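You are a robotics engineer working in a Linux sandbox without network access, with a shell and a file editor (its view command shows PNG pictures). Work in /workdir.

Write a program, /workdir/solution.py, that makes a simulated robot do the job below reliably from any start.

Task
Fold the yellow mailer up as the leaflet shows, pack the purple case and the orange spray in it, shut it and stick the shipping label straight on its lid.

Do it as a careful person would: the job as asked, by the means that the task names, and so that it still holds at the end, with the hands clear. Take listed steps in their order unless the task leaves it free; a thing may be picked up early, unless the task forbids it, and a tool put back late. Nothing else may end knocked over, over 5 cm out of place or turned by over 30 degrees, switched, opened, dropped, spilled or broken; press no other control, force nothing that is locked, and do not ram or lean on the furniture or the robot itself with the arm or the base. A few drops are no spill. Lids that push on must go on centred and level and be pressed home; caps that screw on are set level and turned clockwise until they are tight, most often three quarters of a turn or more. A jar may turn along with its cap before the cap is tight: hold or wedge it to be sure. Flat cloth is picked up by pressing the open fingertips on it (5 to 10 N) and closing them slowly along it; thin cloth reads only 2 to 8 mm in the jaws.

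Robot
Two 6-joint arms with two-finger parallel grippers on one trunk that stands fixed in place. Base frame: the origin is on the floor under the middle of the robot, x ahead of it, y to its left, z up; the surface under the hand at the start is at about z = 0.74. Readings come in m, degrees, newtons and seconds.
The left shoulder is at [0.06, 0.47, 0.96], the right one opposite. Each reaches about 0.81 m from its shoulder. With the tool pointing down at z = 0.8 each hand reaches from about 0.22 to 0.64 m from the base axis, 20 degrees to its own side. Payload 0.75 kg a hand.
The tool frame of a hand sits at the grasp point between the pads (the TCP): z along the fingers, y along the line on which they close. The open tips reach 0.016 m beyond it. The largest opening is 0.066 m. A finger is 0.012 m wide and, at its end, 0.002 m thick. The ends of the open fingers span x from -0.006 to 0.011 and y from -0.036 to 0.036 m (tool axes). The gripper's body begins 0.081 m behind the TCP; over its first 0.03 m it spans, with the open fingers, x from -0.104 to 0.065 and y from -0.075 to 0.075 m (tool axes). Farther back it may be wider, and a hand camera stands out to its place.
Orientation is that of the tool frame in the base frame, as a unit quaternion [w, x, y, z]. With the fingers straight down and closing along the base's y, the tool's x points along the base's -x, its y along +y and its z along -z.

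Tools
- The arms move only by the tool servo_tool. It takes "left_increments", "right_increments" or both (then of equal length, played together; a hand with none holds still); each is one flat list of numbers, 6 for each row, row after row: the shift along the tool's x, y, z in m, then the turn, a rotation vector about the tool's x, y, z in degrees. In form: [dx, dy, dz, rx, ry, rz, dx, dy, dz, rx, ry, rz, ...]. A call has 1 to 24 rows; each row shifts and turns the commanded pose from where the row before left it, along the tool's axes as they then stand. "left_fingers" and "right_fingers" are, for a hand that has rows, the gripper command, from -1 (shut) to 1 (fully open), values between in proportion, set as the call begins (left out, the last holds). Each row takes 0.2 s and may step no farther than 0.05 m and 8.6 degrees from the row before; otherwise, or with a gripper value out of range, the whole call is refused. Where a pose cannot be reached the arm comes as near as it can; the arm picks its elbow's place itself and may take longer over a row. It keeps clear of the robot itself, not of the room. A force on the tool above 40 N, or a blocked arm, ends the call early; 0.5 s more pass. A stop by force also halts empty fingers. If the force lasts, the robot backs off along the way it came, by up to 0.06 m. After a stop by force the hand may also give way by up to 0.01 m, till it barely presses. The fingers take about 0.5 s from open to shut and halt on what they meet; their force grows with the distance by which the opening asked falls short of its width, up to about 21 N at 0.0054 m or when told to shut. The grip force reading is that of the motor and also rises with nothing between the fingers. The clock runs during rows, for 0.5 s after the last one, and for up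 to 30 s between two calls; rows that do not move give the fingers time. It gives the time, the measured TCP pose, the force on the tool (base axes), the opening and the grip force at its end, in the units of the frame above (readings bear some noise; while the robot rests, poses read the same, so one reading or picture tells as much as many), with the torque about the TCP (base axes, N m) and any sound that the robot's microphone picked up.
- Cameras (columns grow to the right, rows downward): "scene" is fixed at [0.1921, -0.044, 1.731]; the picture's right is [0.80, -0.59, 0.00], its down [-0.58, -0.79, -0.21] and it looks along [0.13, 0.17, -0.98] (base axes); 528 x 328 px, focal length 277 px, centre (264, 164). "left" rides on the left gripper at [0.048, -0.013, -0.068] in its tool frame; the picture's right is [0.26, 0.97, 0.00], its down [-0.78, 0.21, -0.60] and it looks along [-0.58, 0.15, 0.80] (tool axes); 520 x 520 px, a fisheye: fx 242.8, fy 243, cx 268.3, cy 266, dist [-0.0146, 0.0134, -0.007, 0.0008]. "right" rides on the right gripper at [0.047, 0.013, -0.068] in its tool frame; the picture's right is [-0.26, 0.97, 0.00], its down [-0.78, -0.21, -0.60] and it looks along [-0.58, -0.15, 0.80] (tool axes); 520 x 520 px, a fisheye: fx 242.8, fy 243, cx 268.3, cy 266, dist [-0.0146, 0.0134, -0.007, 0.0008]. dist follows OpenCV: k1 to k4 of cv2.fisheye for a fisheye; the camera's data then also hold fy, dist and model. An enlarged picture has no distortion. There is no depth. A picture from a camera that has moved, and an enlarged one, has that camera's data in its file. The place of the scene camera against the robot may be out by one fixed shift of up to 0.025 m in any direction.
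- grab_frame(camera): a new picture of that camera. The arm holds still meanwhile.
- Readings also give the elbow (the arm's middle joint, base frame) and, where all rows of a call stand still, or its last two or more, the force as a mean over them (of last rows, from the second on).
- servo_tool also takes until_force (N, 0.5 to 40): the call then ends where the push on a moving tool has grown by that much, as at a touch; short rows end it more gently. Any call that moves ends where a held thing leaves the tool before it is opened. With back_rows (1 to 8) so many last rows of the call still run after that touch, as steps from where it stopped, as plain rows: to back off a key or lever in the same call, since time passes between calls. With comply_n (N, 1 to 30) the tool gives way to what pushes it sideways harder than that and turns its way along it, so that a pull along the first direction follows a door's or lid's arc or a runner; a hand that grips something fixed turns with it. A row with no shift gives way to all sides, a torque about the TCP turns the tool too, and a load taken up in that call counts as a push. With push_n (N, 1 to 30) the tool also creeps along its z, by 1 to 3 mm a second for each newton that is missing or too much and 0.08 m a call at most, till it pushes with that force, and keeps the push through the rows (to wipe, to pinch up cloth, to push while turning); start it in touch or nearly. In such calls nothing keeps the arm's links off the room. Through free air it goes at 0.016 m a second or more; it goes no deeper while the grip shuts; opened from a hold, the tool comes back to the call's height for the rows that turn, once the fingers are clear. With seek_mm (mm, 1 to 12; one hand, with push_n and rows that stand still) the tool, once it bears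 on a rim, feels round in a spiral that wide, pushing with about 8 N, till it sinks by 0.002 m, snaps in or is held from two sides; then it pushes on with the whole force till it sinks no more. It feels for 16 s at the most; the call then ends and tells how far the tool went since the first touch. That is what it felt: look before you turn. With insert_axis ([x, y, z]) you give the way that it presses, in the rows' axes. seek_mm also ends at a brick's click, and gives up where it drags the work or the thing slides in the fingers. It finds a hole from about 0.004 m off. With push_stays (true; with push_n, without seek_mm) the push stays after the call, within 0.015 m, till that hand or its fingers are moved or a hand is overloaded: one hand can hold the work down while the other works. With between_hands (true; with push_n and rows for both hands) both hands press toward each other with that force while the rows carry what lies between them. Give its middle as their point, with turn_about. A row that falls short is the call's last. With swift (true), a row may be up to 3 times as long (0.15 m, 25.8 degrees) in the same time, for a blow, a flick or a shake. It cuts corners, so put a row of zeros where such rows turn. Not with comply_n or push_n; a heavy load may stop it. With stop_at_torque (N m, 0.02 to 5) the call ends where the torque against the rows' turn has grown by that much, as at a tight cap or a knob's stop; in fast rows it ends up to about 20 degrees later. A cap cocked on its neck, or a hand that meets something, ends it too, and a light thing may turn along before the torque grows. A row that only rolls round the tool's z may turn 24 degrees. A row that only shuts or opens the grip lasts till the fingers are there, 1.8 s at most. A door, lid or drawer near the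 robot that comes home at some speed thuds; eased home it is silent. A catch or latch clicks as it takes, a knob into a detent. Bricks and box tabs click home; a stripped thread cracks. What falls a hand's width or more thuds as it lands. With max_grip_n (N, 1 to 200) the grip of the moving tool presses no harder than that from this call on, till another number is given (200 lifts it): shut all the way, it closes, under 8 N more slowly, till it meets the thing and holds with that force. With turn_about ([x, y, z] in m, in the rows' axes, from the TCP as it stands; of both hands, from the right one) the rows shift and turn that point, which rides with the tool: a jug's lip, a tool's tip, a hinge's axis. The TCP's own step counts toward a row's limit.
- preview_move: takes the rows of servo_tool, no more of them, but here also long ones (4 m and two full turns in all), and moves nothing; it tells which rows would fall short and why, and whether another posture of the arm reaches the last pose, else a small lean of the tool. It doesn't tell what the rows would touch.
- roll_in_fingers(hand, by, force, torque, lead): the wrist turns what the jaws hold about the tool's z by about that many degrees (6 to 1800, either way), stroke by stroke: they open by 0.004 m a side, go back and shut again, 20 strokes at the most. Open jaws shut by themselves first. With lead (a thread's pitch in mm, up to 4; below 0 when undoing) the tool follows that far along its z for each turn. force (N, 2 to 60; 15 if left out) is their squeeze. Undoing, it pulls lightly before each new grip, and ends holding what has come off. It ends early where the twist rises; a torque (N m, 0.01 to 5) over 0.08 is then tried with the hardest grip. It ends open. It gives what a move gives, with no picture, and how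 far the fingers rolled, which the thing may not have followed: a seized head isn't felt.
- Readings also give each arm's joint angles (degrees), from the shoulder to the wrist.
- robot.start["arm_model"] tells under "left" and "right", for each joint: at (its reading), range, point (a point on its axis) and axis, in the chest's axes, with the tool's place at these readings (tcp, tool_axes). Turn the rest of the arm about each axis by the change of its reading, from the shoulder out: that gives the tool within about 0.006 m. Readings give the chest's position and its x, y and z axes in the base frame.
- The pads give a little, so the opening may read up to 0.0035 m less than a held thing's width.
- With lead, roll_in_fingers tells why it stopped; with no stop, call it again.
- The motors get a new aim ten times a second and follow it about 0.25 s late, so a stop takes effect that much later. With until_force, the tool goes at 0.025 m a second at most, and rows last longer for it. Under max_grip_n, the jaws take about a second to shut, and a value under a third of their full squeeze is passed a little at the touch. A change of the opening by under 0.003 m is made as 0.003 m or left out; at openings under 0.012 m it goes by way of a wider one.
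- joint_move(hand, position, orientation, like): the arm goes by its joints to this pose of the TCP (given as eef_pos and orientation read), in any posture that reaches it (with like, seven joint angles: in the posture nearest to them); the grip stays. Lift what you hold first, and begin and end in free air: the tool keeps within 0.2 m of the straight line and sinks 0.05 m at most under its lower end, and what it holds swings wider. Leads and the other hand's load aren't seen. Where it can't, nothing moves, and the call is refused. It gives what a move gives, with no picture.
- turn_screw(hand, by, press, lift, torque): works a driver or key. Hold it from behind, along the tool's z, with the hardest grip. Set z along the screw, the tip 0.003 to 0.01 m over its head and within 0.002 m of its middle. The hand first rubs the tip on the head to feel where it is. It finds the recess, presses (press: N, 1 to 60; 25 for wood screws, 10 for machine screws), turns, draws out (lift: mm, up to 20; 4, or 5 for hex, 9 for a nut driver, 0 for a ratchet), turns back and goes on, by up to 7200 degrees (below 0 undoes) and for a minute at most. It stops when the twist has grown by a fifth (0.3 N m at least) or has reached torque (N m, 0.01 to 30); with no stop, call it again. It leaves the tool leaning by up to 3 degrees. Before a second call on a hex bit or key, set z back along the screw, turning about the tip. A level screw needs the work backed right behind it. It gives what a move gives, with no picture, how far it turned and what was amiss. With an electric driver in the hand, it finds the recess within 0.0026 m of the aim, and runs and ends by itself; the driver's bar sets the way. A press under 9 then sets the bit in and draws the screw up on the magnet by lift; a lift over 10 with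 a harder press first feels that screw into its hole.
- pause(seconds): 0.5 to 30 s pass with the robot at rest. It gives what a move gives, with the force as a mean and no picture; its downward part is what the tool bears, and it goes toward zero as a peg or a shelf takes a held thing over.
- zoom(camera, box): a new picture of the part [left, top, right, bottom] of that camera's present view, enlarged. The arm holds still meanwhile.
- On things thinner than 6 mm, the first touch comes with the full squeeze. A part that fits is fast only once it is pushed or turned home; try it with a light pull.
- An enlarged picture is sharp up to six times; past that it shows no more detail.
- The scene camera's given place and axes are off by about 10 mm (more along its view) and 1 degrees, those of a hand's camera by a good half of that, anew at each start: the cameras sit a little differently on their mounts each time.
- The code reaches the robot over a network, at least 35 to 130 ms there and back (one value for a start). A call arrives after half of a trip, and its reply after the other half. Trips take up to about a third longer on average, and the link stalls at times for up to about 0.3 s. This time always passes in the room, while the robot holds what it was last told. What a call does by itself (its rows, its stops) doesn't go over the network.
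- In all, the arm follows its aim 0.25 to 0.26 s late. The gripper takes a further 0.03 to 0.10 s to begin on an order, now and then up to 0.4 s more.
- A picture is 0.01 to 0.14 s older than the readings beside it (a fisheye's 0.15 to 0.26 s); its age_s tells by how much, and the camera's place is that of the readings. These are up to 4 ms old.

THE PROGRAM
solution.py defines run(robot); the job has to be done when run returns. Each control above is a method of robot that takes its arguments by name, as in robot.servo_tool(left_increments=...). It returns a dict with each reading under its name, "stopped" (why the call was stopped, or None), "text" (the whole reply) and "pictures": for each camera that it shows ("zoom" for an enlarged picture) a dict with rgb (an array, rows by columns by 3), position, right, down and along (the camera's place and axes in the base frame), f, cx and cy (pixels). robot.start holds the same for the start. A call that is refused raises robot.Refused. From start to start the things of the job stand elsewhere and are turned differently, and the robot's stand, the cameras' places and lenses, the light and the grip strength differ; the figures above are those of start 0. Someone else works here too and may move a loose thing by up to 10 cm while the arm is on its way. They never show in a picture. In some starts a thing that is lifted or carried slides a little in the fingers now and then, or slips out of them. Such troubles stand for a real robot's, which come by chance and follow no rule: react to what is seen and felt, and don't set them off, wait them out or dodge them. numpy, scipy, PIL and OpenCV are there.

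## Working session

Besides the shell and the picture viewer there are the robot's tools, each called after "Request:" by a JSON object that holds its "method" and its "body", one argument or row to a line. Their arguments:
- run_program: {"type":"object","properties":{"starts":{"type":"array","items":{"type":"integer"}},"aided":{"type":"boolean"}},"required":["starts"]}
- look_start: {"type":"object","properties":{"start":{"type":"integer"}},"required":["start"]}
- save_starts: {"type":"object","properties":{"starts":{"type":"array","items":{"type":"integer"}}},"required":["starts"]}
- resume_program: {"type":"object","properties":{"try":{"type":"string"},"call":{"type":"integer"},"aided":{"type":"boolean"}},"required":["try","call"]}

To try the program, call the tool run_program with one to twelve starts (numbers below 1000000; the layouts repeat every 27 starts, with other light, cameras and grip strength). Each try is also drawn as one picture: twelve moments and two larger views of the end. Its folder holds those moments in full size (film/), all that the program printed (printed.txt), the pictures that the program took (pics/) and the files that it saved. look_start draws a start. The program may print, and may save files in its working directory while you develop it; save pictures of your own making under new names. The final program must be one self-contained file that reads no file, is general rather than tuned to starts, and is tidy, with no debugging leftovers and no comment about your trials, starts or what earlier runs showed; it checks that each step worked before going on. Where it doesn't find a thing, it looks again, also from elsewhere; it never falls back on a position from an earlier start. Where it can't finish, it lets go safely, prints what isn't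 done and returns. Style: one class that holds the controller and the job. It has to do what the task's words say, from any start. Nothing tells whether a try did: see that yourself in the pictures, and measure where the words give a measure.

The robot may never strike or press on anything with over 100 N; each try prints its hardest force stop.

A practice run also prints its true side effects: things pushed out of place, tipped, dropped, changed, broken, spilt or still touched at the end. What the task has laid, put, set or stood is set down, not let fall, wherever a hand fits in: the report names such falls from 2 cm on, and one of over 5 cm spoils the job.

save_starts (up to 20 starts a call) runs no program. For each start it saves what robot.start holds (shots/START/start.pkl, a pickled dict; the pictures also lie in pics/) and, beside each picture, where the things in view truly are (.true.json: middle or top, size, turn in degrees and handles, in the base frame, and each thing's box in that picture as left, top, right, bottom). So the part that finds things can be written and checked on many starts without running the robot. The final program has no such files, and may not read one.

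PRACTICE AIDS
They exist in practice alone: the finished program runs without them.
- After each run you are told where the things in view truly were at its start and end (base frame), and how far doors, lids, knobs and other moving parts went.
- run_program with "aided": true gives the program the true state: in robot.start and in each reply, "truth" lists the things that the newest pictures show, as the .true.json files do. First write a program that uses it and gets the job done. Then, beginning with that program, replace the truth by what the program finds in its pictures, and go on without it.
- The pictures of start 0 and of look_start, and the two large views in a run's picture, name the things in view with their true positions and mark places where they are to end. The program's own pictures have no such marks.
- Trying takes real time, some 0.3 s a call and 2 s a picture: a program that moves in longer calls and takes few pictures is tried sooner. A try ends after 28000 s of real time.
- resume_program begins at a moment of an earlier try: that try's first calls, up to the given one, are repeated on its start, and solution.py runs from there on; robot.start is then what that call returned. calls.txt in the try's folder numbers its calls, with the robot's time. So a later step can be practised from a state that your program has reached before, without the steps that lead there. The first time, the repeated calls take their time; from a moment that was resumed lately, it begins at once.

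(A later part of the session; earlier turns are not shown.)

View /workdir/tmp/m.png

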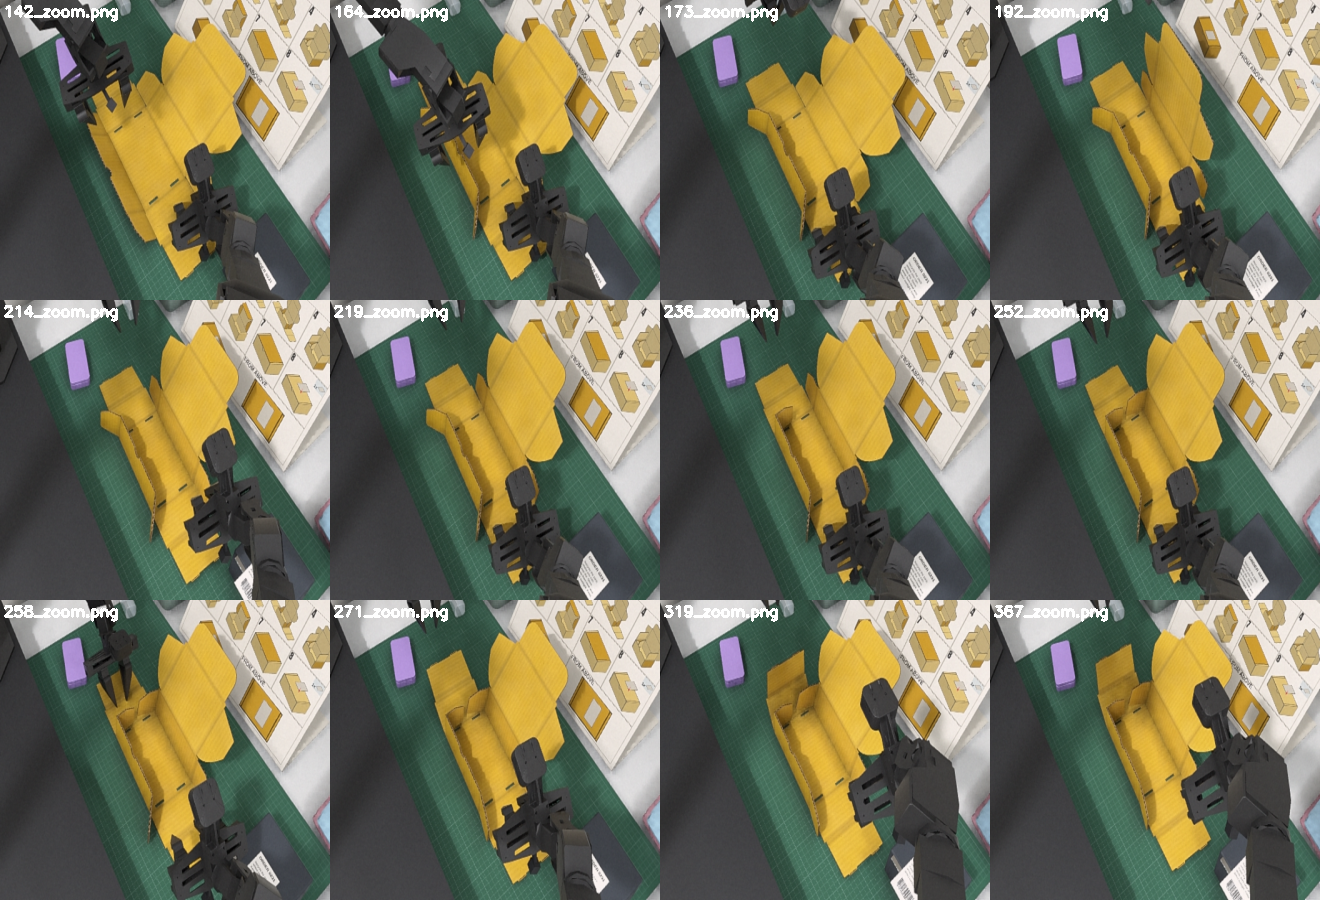

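```bash
cd /workdir && ls && cat mk.sh && cat dv.sh && cat sm.sh && wc -l src/*
```

```text
__pycache__
b.sh
cal0.pkl
cen.py
cl.py
dev.py
dry.py
dry2.py
dry3.py
dv.sh
e.py
e1.py
e2.py
e3.py
e4.py
e5.py
e_proto.py
ed.py
fit_trail.py
geo.py
hyp.py
kin.py
lab.py
lib0.py
lib1.py
lib2.py
lib3.py
lv.py
mk.sh
mont.png
mont.py
mv.py
pics
pr.sh
pv.py
r.sh
runs
shots
slip.py
sm.sh
solution.py
src
src_084
src_095
src_100
start0
tail1.py
tmp
tools.py
upd.py
vis.py
#!/bin/sh
# mk.sh [LAST] [RESUME_RUN STEP]  -> dev build in solution.py
cd /workdir; cat src/[0-9]_*.py dev.py > solution.py
[ -n "$1" ] && [ "$1" != - ] && echo "LAST='$1'" >> solution.py
if [ -n "$2" ]; then R=$(basename $(ls -d runs/$2*)); echo "RESUME=('$R','$3')" >> solution.py; echo $R; grep "== $3 " runs/$R/dev.txt; head -3 runs/$R/calls.txt | cut -c1-150; fi
python3 -c "import ast;ast.parse(open('solution.py').read())"
#!/bin/sh
# dv.sh RUN FROMSTEP [TOSTEP]: compact dev.txt
f=$(ls -d /workdir/runs/$1* | head -1)/dev.txt
awk -v a="$2" -v b="${3:-$2}" '/^==/{if(on&&last)exit; if($2==a)on=1; if($2==b)last=1} on' $f | sed -E 's/^([0-9]+ (LOOK )?)[a-z_]+ /\1/; s/ +/ /g; s/\[ /[/g; s/ \]/]/g; s/-0\. /0 /g; s/\. / /g; s/\.\]/]/g'
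#!/bin/sh
# sm.sh RUN...: summary of runs
for r in "$@"; do for d in /workdir/runs/$r*; do echo "## $(basename $d)"; grep -E "^END|STOP|TROUBLE|REFUSED|FAIL|INHAND|NOTE" $d/dev.txt | sed -E 's/^END //; s/ +/ /g; s/\[ /[/g; s/ \]/]/g; s/\.[0-9]?( |\])/\1/g; s/; the commanded.*//; s/\(the readings.*//' | tr '\n' ';' | cut -c1-2400; echo; done; done
  200 src/1_head.py
  267 src/2_arm.py
  260 src/3_see.py
  581 src/4_fold.py
  526 src/5_pack.py
 1834 total
```

```bash
cd /workdir && cat src/4_fold.py
```

```text
    # ------------------------------------------------------------------ getting ready

    def park(self, side):
        """Raise a hand to its own side of the mailer, from where its camera watches it."""
        self.travel(side, self.at((0, side * 200, 190), aim(-side * 85, 65)))

    def calibrate(self):
        """Learn the errors of arms and cameras from pictures of the flat blank."""
        self.overview = self.make_view(SCENE, self.robot.start["pictures"]["scene"])
        self.belief, self.doubt = np.zeros(len(SPREAD)), np.diag(SPREAD ** 2.0)
        self.belief[PLACE] = 320, 110, 0
        guess, doubt, taken = self.belief.copy(), self.doubt, []
        for side in (RIGHT, LEFT):
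            self.anchor(side, self.command[side])
            for x, y, z, heading, dip, roll in SURVEY[side]:
                self.travel(side, (np.array([x, y, MAT + z]), aim(heading, dip, roll)))
                self.wait(.5)
                self.views = [self.photograph(side)]
                if self.update({}, still=True):
                    taken += self.views
            if sum(view["camera"] == side for view in taken) < 5:
                raise RuntimeError(f"the {NAME[side]} hand's camera did not find the blank")
        for side in HANDS:
            self.park(side)
        self.views = taken
        self.belief, self.doubt, _ = self.refine(self.belief, guess, doubt, FINE)
        self.mat_end, self.blank = self.find_mat_end(taken), self.place[:2]
        self.views = [self.photograph(SCENE)]
        self.update({}, still=True)

    def find_mat_end(self, views):
        """The x at which the mat ends behind the blank."""
        ends = []
        for view in views:
            grid, pixels = self.plan_view(view, self.place[:2] + [300, 0], MAT, 200)
            green, bright = self.sample(view["green"], pixels), self.sample(view["hsv"][2], pixels) > 110
            end = green[:-8] & green[3:-5] & ~green[4:-4] & (bright & ~green & ~self.sample(view["yellow"], pixels))[8:]
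            ends += list(grid[4:-4, :, 0][end])
        if len(ends) < 100:
            raise RuntimeError("the far edge of the mat was not seen")
        return np.median(ends) - .5

    # ------------------------------------------------------------------ front and back walls

    def slide_out(self):
        """Push the blank by its wings until the tuck flap overhangs the mat."""
        axes = {LEFT: aim(-60, 75), RIGHT: aim(70, 52)}
        goal = self.mat_end - 271

        def tips(x, z, y=122):
            return [[self.at((x, side * y, z), axes[side], edge=9)] for side in HANDS]

        for _ in range(4):
            if self.place[0] > goal - 5:
                return
            for side, (pose,) in zip(HANDS, tips(138, 60)):
                self.travel(side, pose, opening=0)
            self.move_both(*tips(138, 8), step=10, free=True)
            self.move_both(*tips(138, -4), step=4)
            self.belief[PLACE] = goal, self.place[1], 0
            self.move_both(*tips(155, -4), step=6)
            self.move_both(*tips(149, 40, 124), step=10)
            self.look()
        raise RuntimeError("the blank did not slide to the mat's edge")

    def under_tuck(self, angle, radius, crease, roll, dip=0, heading=-90, y=52, pad=33):
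        """Left fingertip under the tuck flap while all behind a crease is raised by an angle."""
        return self.at((crease + radius * cos(angle), y, 1.5 + radius * sin(angle)),
                       ry(-roll) @ aim(heading, dip, -90), pad)

    def scoop_tuck(self, crease, low, high):
        """Get the lower left finger under the overhanging tuck flap and raise it about a crease."""
        at, scoop, x = self.at, aim(-52, 42, -90), max(280, self.mat_end + 15 - self.place[0])
        self.travel(LEFT, at((x, 100, 50), scoop, 33), opening=66)
        self.move(LEFT, at((x, 90, 8), scoop, 33), step=15, free=True)
        self.move(LEFT, at((x, 85, -5), scoop, 33), at((x, 59, -5), scoop, 33), step=5)
        self.move(LEFT, at((x, 58, 8), scoop, 33), self.under_tuck(low, 279 - crease, crease, low, 36, -60, 56),
                  self.under_tuck(high, 267 - crease, crease, high, 22, -72), step=8)

    def holder(self, to_x):
        """Axes for the right hand on the blank: the farther off that lies, the more it leans, to spare reach."""
        return upright(155, to_x, np.interp(self.place[1], [140, 200], [17, 27]))

    def hold_down(self, x, axes):
        """Press the shut right fingers on the flat blank."""
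        self.move(RIGHT, self.at((x, -55, 75), axes), self.at((x, -55, 20), axes), free=True)
        self.move(RIGHT, self.at((x, -55, -7), axes), step=4)

    def draw_out(self, holder):
        """Draw the blank by its tuck flap away from the trunk, and hold its front wall down."""
        self.hold_down(15, holder)
        self.scoop_tuck(59, 12, 24)
        for opening in (66, 44, 22, 0):
            self.move(LEFT, self.under_tuck(24, 208, 59, 24, 14, -80, 54, opening / 2), opening=opening)
        self.grip(LEFT, 0)
        if not self.holds_card(LEFT):
            raise RuntimeError("the tuck flap is not in the fingers")
        self.back_off(RIGHT, 0, 80)
        self.belief[:2] += np.array([1, .25]) * (345 - self.place[0])
        self.move(LEFT, self.under_tuck(15, 326, -59, 20, 14, -80, 54, 0), step=6)
        self.hold_down(-98, holder)
        for opening in (22, 44, 66):
            self.move(LEFT, self.under_tuck(15, 326, -59, 20, 14, -80, 54, opening / 2), opening=opening)

    def crease_front(self):
        """Hold the front wall down and raise the rest, so that the wall springs up afterwards."""
        at, holder = self.at, self.holder(-3)

        def raised(angle):
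            return self.under_tuck(angle, 322, -59, angle + 5, max(0, 40 - angle), max(-90, -50 - angle))

        self.move(RIGHT, at((100, -122, 110), aim(70, 60)))
        self.travel(RIGHT, at((0, -70, 110), holder), opening=0)
        if self.place[0] < 325:
            self.draw_out(holder)
        else:
            self.hold_down(-98, holder)
            self.scoop_tuck(-59, 8, 20)
        self.move(LEFT, *map(raised, np.linspace(30, 80, 8)))
        self.wait(6)
        self.move(LEFT, *map(raised, (70, 60, 50, 40)))
        self.move(RIGHT, at((-100, -55, 40), holder), at((-100, -70, 110), holder))
        self.move(LEFT, raised(30), raised(20), self.under_tuck(13, 322, -59, 18, 30, -70, 56))

    def crease_back(self):
        """Hold the floor down and raise the lid, so that the back wall stays half up."""
        at, holder = self.at, self.holder(5)
        self.hold_down(-38, holder)
        self.look({"front": 38, "back": 15, "lid": 8})
        self.move(LEFT, *[self.under_tuck(b, 205, 59, min(b, 85), max(0, 45 - b)) for b in np.linspace(27, 108, 10)])
        self.move(LEFT, *[self.under_tuck(b, 205, 59, b) for b in (85, 70, 55)],
                  self.under_tuck(45, 205, 59, 45, pad=0))
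        self.move_both([self.under_tuck(45, 205, 59, 45, y=100, pad=0), self.under_tuck(62, 235, 59, 45, y=125, pad=0),
                        self.under_tuck(68, 235, 59, 45, y=170, pad=0)], [at((-38, -60, 70), holder)])
        self.look({"front": 38, "back": 43, "lid": 0})

    def crease_walls(self):
        """Give the front and back walls a first crease, so that a finger gets behind them."""
        if self.fold("back") < 25:
            self.slide_out()
            self.crease_front()
            self.crease_back()
        if self.fold("front") < 12 or self.fold("back") < 30:
            raise RuntimeError("the front and back walls did not take their creases")

    def square_up(self):
        """Push the back wall's foot with two fingertips: straight, and clear of the trunk.

        The tips stay low on the floor, which keeps the lid's weight from rocking the blank back.
        """
        at, axes = self.at, upright(180, 5)
        self.park(RIGHT)
        self.travel(LEFT, at((0, 150, 170), axes), opening=66)
        for _ in range(3):
            self.move(LEFT, at((10, 0, 100), axes), at((25, 0, 30), axes))
            self.move(LEFT, at((38, 0, 9), axes, edge=9), step=8, free=True)
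            self.move(LEFT, at((46, 0, 2), axes, edge=9), step=4)
            self.belief[PLACE] = max(385, self.place[0] + 4), self.place[1], 0
            self.move(LEFT, at((60, 0, 2), axes, edge=9), step=6)
            self.move(LEFT, at((50, 0, 12), axes, edge=9), at((10, 0, 11), axes), step=10)
            self.move(LEFT, at((10, 0, 60), axes), at((10, 60, 150), axes))
            self.look({"front": self.fold("front"), "back": self.fold("back")})
            if self.place[0] > 372 and abs(self.place[2]) < 8:
                return
        raise RuntimeError("the blank is not clear of the trunk")

    def hold_flap(self, x, y, opening):
        """Press two right fingertips on the right flap, and see where that has left the blank."""
        holder = aim(83, 47)
        self.move(RIGHT, self.at((x, y, 25), holder), opening=opening, free=True)
        self.move(RIGHT, self.at((x, y, 7), holder), self.at((x - 4, y - 8, -12), holder), step=6)
        self.look()

    def bear_on(self, path, angle, limit):
        """Press the left hand on along a wall's path, short of a force stop, till the crease has set."""
        until = self.reading["clock"] + 22
        while self.reading["clock"] < until:
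            if angle < limit and np.linalg.norm(self.reading["left_ft_force"]) < 32:
                angle += 2
                self.move(LEFT, path(angle))
            else:
                self.wait(4)

    def raise_front(self):
        """Fold the front wall far past upright with a finger pad, and hold it there till it has set."""
        at, high = self.at, upright(77, 15)

        def pad(angle, gap=0):
            if angle < 110:
                under = np.interp(angle, [20, 75], [28, 12])
                x, z = -63 - 63.2 * cos(angle) - gap + under * sin(20), 1.5 + 63.2 * sin(angle) - under * cos(20)
            else:
                x, z = -59 - 53 * cos(angle) - 2.5 * sin(angle), 1.5 + 53 * sin(angle) - 2.5 * cos(angle)
            return at((x, -30, z), upright(77, 20), 33)

        self.travel(RIGHT, at((-27, -135, 70), aim(82, 47)), opening=50)
        self.travel(LEFT, at((-110, 40, 130), high, 33), opening=66, roll=-160)
        self.hold_flap(27, -122, 40)
        for limit in (168, 176, 184):
            first = self.fold("front")
            self.move(LEFT, at((-128, -35, 75), high, 33), pad(first - 8, 3), step=10, free=True)
            self.move(LEFT, *map(pad, np.linspace(first - 6, 150, 21)), step=10)
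            self.bear_on(pad, 150, limit)
            self.move(LEFT, *map(pad, (150, 140, 125, 110, 95, 85, 78)), at((-95, -35, 110), high, 33))
            self.look({"front": 96, "back": self.fold("back"), (LEFT, "front ear"): -33, (RIGHT, "front ear"): -33})
            if self.fold("front") > 92:
                break
        self.back_off(RIGHT, 0, 40)
        if self.fold("front") < 86:
            raise RuntimeError("the front wall does not stay up")

    def raise_back(self):
        """Fold the back wall over by the lid, then by the wall itself, stopping short of the front wall."""
        at = self.at

        def push(angle, gap=0, y=None):
            radius, heading, dip, offset, across = blend(
                angle, [40, 65, 85, 110, 125, 140], [192, 188, 170, 130, 100, 54], [-88, -108, -122, -122, -118, -108],
                [14, 4, 8, 28, 44, 66], [15, 8, 5, 4.5, 4.5, 4.5], [56, 52, 46, 35, 25, 15])
            roll = np.interp(angle, [65, 105], [-50, -90])
            return behind(angle, radius, offset + gap, y or across, aim(heading, dip, roll))

        def release(angle):
            heading, dip, y, radius = blend(
                angle, [90, 120, 145], [-128, -120, -108], [22, 40, 66], [56, 35, 15], [80, 70, 54])
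            return behind(angle, radius, 4.5, y, aim(heading, dip, -90))

        def behind(angle, radius, offset, y, axes):
            return at([59, y, 1.5] + ry(-angle) @ [radius, 0, -offset], axes)

        self.travel(LEFT, at((0, 150, 190), upright(-90)), opening=0)
        self.hold_flap(-27, -133, 50)
        for limit in (154, 160, 164):
            first = self.fold("back") - 3
            self.travel(LEFT, push(first, -70, 150))
            self.move(LEFT, push(first, -40, 102), push(first, 6, 100), push(first, 6), step=12, free=True)
            self.move(LEFT, *map(push, np.linspace(first, 144, 23)))
            self.bear_on(push, 144, limit)
            self.move(LEFT, *map(release, np.linspace(150, 95, 7)), release(76),
                      at((115, 110, 120), aim(-120, 25, -70)), at((105, 170, 170), aim(-100, 20, -40)))
            self.look({"front": self.fold("front"), "back": 86, "lid": 0,
                       (LEFT, "back ear"): -10, (RIGHT, "back ear"): -10})
            if self.fold("back") > 81:
                return
        raise RuntimeError("the back wall does not stay up")

    def right_ear(self, wall, angle, above=0):
        """Right fingers from the side on a wall's ear, that wall standing at an angle."""
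        sign = 1 if wall == "back" else -1
        spot = self.on((RIGHT, wall + " ear"), sign * (94 + above), -113, {wall: angle, (RIGHT, wall + " ear"): 0})
        return self.at(spot, ry(sign * (90 - angle)) @ aim(88, 42))

    def hold_wall(self, wall, angle=93):
        """Pinch a wall's right ear and bring the wall upright by it."""
        first = self.fold(wall)
        self.move(RIGHT, self.at((0, -160, 115), aim(85, 45)), self.right_ear(wall, first, 45), opening=60)
        self.move(RIGHT, self.right_ear(wall, first), step=12, free=True)
        self.grip(RIGHT, 0)
        if not self.holds_card(RIGHT):
            raise RuntimeError(f"the {wall} wall's ear is not in the fingers")
        self.move(RIGHT, *[self.right_ear(wall, a, -2) for a in np.linspace(first, angle, 4)])
        self.belief[[FOLD[wall], FOLD[RIGHT, wall + " ear"]]] = angle, 0

    def leave_wall(self):
        self.grip(RIGHT, 30)
        self.back_off(RIGHT, 20, 40)
        self.move(RIGHT, self.at((0, -160, 115), aim(85, 45)), free=True)

    def lean_lid(self):
        """Bend the lid back by its tuck flap, out of the way of all that follows."""
        def pinch(lid, y=50):
            folds = {"back": 93, "lid": lid, "tuck": 0}
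            return self.at(self.on("tuck", 264, y, folds), ry(-93 - lid) @ aim(-90, 0, -90))

        self.back_off(RIGHT, 0, 50)
        for limit in (-58, -68, -78):
            self.hold_wall("back")
            first = self.fold("lid")
            self.travel(LEFT, pinch(first, 150), opening=60)
            self.move(LEFT, pinch(first), free=True)
            self.grip(LEFT, 0)
            self.move(LEFT, *map(pinch, np.linspace(first, limit, 9)))
            self.wait(4)
            self.move(LEFT, *map(pinch, np.linspace(limit, -28, 5)))
            self.grip(LEFT, 44)
            self.move(LEFT, pinch(-28, 150))
            self.travel(LEFT, self.at((40, 200, 130), aim(-95, 45)))
            self.leave_wall()
            self.look({"back": 84, "lid": -27, "tuck": 0, (RIGHT, "back ear"): -8})
            if self.fold("lid") < -20:
                return
        raise RuntimeError("the lid does not lean back")

    # ------------------------------------------------------------------ ears

    def turn_ear(self, wall):
        """Pinch a left ear from above and turn it far round its crease; its wall is still loose."""
        ear = LEFT, wall + " ear"
        sign, dips, roll = (1, (54, 75), 0) if wall == "back" else (-1, (80, 90), 180)

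        def pinch(angle, short=0):
            folds = {wall: np.interp(angle - first, [0, 50], [self.fold(wall), 93]), ear: angle}
            axes = ry(sign * (90 - folds[wall])) @ aim(sign * angle - 90, np.interp(angle, [10, 48], dips), roll)
            tip, axes = self.at(self.on(ear, sign * 92, 121, folds), axes)
            return tip - short * axes[:, 2], axes

        for _ in range(3):
            first = self.fold(ear)
            self.travel(LEFT, pinch(first, 90), opening=32)
            self.move(LEFT, pinch(first), step=15, free=True)
            self.grip(LEFT, 0)
            if self.holds_card(LEFT):
                self.move(LEFT, *map(pinch, np.linspace(first, 140, 24)))
                self.wait(12)
                self.move(LEFT, *map(pinch, np.linspace(132, 87, 7)))
            folded = self.holds_card(LEFT)
            self.grip(LEFT, 24)
            self.back_off(LEFT, 85)
            self.move(LEFT, (self.at((-20, 190, 150), LEVEL)[0], self.aimed(LEFT)[1]))
            self.travel(LEFT, self.at((-12, 190, 130), aim(-90, 55)), opening=30)
            self.look({wall: self.fold(wall), ear: 85 if folded else first})
            if folded:
                return
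        raise RuntimeError(f"the left {wall} ear was not folded")

    def fold_left_ears(self):
        """Fold both left ears in while the right hand holds the blank."""
        self.hold_flap(-10, -130, 50)
        for wall in ("front", "back"):
            if self.fold((LEFT, wall + " ear")) < 60:
                self.turn_ear(wall)

    def sweep_ear(self, sign):
        """Sweep a right ear (-1 front, 1 back) round its crease with a fingertip; its wall is locked."""
        def tip(inward, outward, swing, dip=53, height=16):
            roll = 45 if sign < 0 else np.interp(outward, [-14, 31], [50, 0])
            return self.at((sign * (59 - inward), -85 - outward, height), aim(90 - sign * swing, dip, roll))

        swing = -15 if sign > 0 else 5
        self.move(RIGHT, tip(-34, 60, swing, 55, 70), tip(-32, 38, swing, 55), opening=0, step=18, free=True)
        self.move(RIGHT, tip(-18, 40, swing, 55), tip(12, 42, -8, 55), tip(28, 31, -5), tip(34, 8, 8),
                  tip(33, -14, 18), tip(29, -30, 24), step=8)
        self.wait(8)
        self.move(RIGHT, tip(34, 0, 15), tip(34, 25, 5), tip(40, 65, 0, 52, 55), step=12)
        self.move(RIGHT, self.at((0, -170, 100), aim(90, 52, 10)), free=True)

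    def take_left_wall(self):
        """Make sure that the left hand has the locked left wall in its fingers; gives its pose."""
        if not self.holds_wall(LEFT):
            self.travel(LEFT, self.straddle(LEFT, 85, 130, 90), opening=30, roll=150)
            self.move(LEFT, self.straddle(LEFT, 85, 75, 90), self.straddle(LEFT, 85, 14, 90), step=12, free=True)
            self.grip(LEFT, 0)
        if not self.holds_wall(LEFT):
            raise RuntimeError("the left wall is not in the fingers")
        return self.aimed(LEFT)

    def fold_right_ears(self):
        """Fold both right ears in while the left hand presses the locked left wall down."""
        ears = {1: (RIGHT, "back ear"), -1: (RIGHT, "front ear")}
        tip, axes = self.take_left_wall()
        self.move(LEFT, (tip - [0, 0, 11], axes), step=6)
        self.look({"front": 90, "back": 90, **{ear: self.fold(ear) for ear in ears.values()}})
        for sign, ear in ears.items():
            if self.fold(ear) < 60:
                self.sweep_ear(sign)
        self.move(LEFT, (tip, axes), step=4)
        self.look(dict.fromkeys(ears.values(), 85))
        if min(map(self.fold, ears.values())) < 60:
            raise RuntimeError("a right ear is not folded in")

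    # ------------------------------------------------------------------ side walls

    def crease_left_side(self):
        """Hold the left flap down and roll the tray over it, so that the flap springs up afterwards."""
        at, holder, front = self.at, aim(-90, 55), min(92, self.fold("front"))
        crease = np.array([0, 88, 1.5])
        handle = RIGHT, "front ear"

        def ear(roll, back=0, bent=0):
            spot = self.on(handle, -92, -115, {handle: bent}) - crease
            axes = rx(-roll) @ ry(front - 90) @ aim(90, 28 - roll / 2)
            return at(crease + rx(-roll) @ spot - back * axes[:, 2], axes)

        for roll in (53, 56, 58):
            self.move(LEFT, at((-12, 141, 70), holder), at((-12, 141, 20), holder), opening=30, free=True)
            self.move(LEFT, at((-12, 141, -2), holder), step=5)
            self.move(RIGHT, at((-10, -150, 50), aim(83, 47)), at((-40, -180, 95), aim(85, 40)), free=True)
            self.look()
            bent = min(0, self.fold(handle))
            self.move(RIGHT, ear(0, 55, bent), ear(0, 3, bent), ear(0), opening=66, step=18, free=True)
            self.grip(RIGHT, 0)
            if self.holds_card(RIGHT):
                self.move(RIGHT, *map(ear, np.linspace(5, roll, 10)))
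                self.wait(6)
                self.move(RIGHT, *map(ear, np.linspace(47, 30, 4)))
            self.move(LEFT, at((-12, 175, 50), holder), at((-12, 250, 100), holder))
            if self.holds_card(RIGHT):
                self.move(RIGHT, *map(ear, np.linspace(25, 0, 6)))
            self.grip(RIGHT, 30)
            self.move(RIGHT, ear(0, 45), at((-30, -150, 110), aim(85, 45)), free=True)
            self.look({"front": front, "back": self.fold("back"), (LEFT, "outer"): 23, handle: -9})
            if self.fold((LEFT, "outer")) > 16:
                return
        raise RuntimeError("the left flap lies too low to get under it")

    @staticmethod
    def side_axes(side, dip):
        """Jaws that straddle a side wall."""
        return ry(-15 if side == RIGHT else 0) @ aim(-side * 90, dip, side * 90)

    def under_flap(self, side, angle, dip, overlap=24, gap=0, lift=0):
        """Shut fingers under the free end of a side flap that stands at an angle."""
        y = 88 + 134 * cos(angle) - overlap * cos(dip) + (13 + gap) * sin(dip)
        z = 1.5 + 134 * sin(angle) - overlap * sin(dip) - (13 + gap) * cos(dip)
        return self.at((-4, side * y, z + lift), self.side_axes(side, dip))

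    def bend_over(self, side):
        """Bend the upright flap over the ears, opening the jaws round it."""
        def bend(angle, opening=0):
            radius = np.interp(angle, [0, 90], [38, 42])
            y, z = max(53, 86 - radius * sin(angle) + 3 * cos(angle)), 66 + radius * cos(angle) + 3 * sin(angle)
            return self.straddle(side, y, z, np.interp(angle, [0, 50], [62, 70]), opening / 2)

        self.move(side, *map(bend, (10, 20, 30, 40)), step=15)
        for opening in (16, 32, 48):
            self.move(side, bend(40, opening), opening=opening)
        self.belief[[FOLD[side, name] for name in ("outer", "top", "inner")]] = CURL
        self.move(side, *[bend(angle, 48) for angle in (50, 60, 70, 80, 90)], step=15)

    def take_curl(self, side):
        """Straddle a flap that has been bent over before, and push it upright with the outer finger."""
        def pose(angle, opening=66, short=0):
            axes = self.side_axes(side, np.interp(angle, [50, 90], [48, 70]))
            spot = [-4, side * 88, 1.5] + rx(side * (angle - 90)) @ [0, side * 7, 50]
            return self.at(spot - short * axes[:, 2], axes, -side * opening / 2)

        first = self.fold((side, "outer"))
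        self.travel(side, pose(first - 8, short=90), opening=66, roll=side * 150)
        self.move(side, pose(first - 8), step=12, free=True)
        self.move(side, *map(pose, np.linspace(first, 90, 6)))
        self.move(side, pose(90, 48), opening=48)

    def straddle(self, side, y, z, dip, pad=0):
        """The pose with one finger on each side of a side wall."""
        return self.at((-4, side * y, z), self.side_axes(side, dip), side * pad)

    def push_in(self, side):
        """Push the inner wall down into the tray; gives whether it went, and comes back up if not."""
        for depth in np.linspace(0, 3, 7):
            y, z, dip = blend(depth, range(4), [98, 94, 92, 92], [48, 41, 35, 28], [72, 76, 80, 84])
            self.move(side, self.straddle(side, y, z, dip, -24), step=4)
            if self.pose(side)[0][2] - self.aimed(side)[0][2] > 7.5:
                self.move(side, self.straddle(side, 98, 53, 70, -24), step=4)
                return False
        return True

    def pinch_side(self, side):
        """Pinch the inner wall to the outer wall."""
        self.clicks = 0
        for opening, *spot in ((33, 73, 23, 87), (21, 79, 18, 91), (0, 82, 14, 92)):
            self.move(side, self.straddle(side, *spot), step=4)
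            self.grip(side, opening)
            if opening:
                self.grip(side, opening + 3)

    def rock_side(self, side):
        """Rock the pinched wall while bearing down on it, till its tabs click home."""
        def height():
            return self.in_mailer(self.pose(side)[0])[2]

        for _ in range(3):
            for dip in (80, 96) * 4:
                if self.clicks or height() < 7:
                    break
                self.move(side, self.straddle(side, 89.5 - self.opening(side) / 2, height() - 9, dip), step=3, swivel=2)
            self.move(side, self.straddle(side, 85, height() - 1, 90), swivel=2)
            if self.clicks:
                self.locked.add(side)
                self.belief[[FOLD[side, name] for name in ("outer", "top", "inner", "front ear", "back ear")]] = 90
                return
            self.grip(side, 16)
            self.move(side, self.straddle(side, 82, 24, 90), step=5)
            self.grip(side, 0)
        raise RuntimeError(f"the {NAME[side]} side wall did not lock")

    def raise_left_flap(self):
        """Get the shut fingers under the left flap and bring it upright."""
        def under(angle):
            dip, overlap = np.interp(angle, [30, 90], [38, 62]), np.interp(angle, [25, 45], [14, 24])
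            return self.under_flap(LEFT, angle, dip, overlap)

        first = self.fold((LEFT, "outer"))
        self.travel(LEFT, self.at((-4, 245, 75), self.side_axes(LEFT, 40)), opening=0, roll=150)
        self.move(LEFT, self.under_flap(LEFT, first, 38, -4, 2), self.under_flap(LEFT, first, 38, 14, 2), free=True)
        self.move(LEFT, *map(under, np.linspace(first, 92, 9)), step=15)

    def close_left_side(self):
        """Roll the left flap over the ears and lock it; the right hand holds the floor, then the back wall."""
        if LEFT in self.locked:
            return
        at, holder = self.at, aim(86, 60)
        self.move(RIGHT, at((-12, -70, 90), holder), at((-12, -61, 22), holder), opening=16, free=True)
        self.move(RIGHT, at((-12, -61, -4), holder), step=5)
        if self.fold((LEFT, "top")) > 25:
            self.take_curl(LEFT)
        else:
            self.raise_left_flap()
            self.bend_over(LEFT)
        self.move(RIGHT, at((-12, -70, 90), holder))
        self.hold_wall("back", 90)
        for angle in (90, 87, 84):   # a back wall that leans in catches the inner wall's edge
            self.move(RIGHT, self.right_ear("back", angle, -2))
            if self.push_in(LEFT):
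                break
        else:
            raise RuntimeError("the left inner wall does not go down")
        self.move(RIGHT, self.right_ear("back", 93, -2))
        self.pinch_side(LEFT)
        self.rock_side(LEFT)
        self.leave_wall()

    def carry_tray(self):
        """Take the tray by its left wall; gives the hand's pose for any lift and any later place of the tray."""
        tip, axes = self.take_left_wall()
        spot, axes = self.in_mailer(tip), rz(-self.place[2]) @ axes
        return lambda lift: self.at(spot + [0, 0, lift], axes, edge=0)

    def raise_right_flap(self):
        """Lift the tray, and lower it again with its right flap on the right hand."""
        def under(angle, lift=0):
            dip, overlap = np.interp(angle, [20, 90], [34, 62]), np.interp(angle, [0, 30], [18, 24])
            return self.under_flap(RIGHT, angle, dip, overlap, 0, lift)

        carried = self.carry_tray()
        lifted = carried(100)
        self.belief[PLACE] = 390, max(90, self.place[1] - 40), 0
        self.move(RIGHT, self.at((-20, -200, 170), aim(90, 45, -30)), self.at((-4, -290, 190), aim(90, 40, -50)),
                  opening=0, free=True)
        self.rest[LEFT] = carried(0)
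        self.move(LEFT, lifted, carried(130), free=True)
        self.move(RIGHT, self.under_flap(RIGHT, 0, 34, -20, 6, 130), self.under_flap(RIGHT, 0, 34, 18, 6, 130),
                  step=15, free=True)
        shares = np.linspace(0, 1, 10)[1:]
        self.move_both([carried(130 * (1 - k)) for k in shares], [under(60 * k, 130 * (1 - k)) for k in shares],
                       step=30, swivel=8)
        self.move(RIGHT, *map(under, (68, 76, 84, 92)), step=15)
        del self.rest[LEFT]
        if not self.holds_wall(LEFT):
            raise RuntimeError("the tray has slipped out of the fingers")
        self.look({(RIGHT, "outer"): 85, (RIGHT, "top"): 3, (RIGHT, "inner"): 3})

    def close_right_side(self):
        """Roll the right flap over the ears and lock it, the left hand holding the left wall."""
        if RIGHT in self.locked:
            return
        if self.fold((RIGHT, "top")) > 25:
            self.take_left_wall()
            self.take_curl(RIGHT)
        else:
            self.raise_right_flap()
            self.bend_over(RIGHT)
        if not any(self.push_in(RIGHT) for _ in range(2)):
            raise RuntimeError("the right inner wall does not go down")
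        self.pinch_side(RIGHT)
        self.rock_side(RIGHT)
        self.grip(RIGHT, 28)
        self.back_off(RIGHT, 90)
        self.move(RIGHT, self.at((-20, -200, 170), aim(90, 60, -50)))

    def set_tray(self):
        """Set the tray where both hands reach all of it, clear of the label feeder."""
        carried = self.carry_tray()
        self.move(LEFT, carried(10))
        self.belief[PLACE] = 390, max(90, self.blank[1] - 72), 0
        self.move(LEFT, carried(10), carried(0), step=10)
        self.grip(LEFT, 28)
        self.back_off(LEFT, 90)
        for side in HANDS:
            self.park(side)
        self.look({"lid": self.fold("lid")})
```

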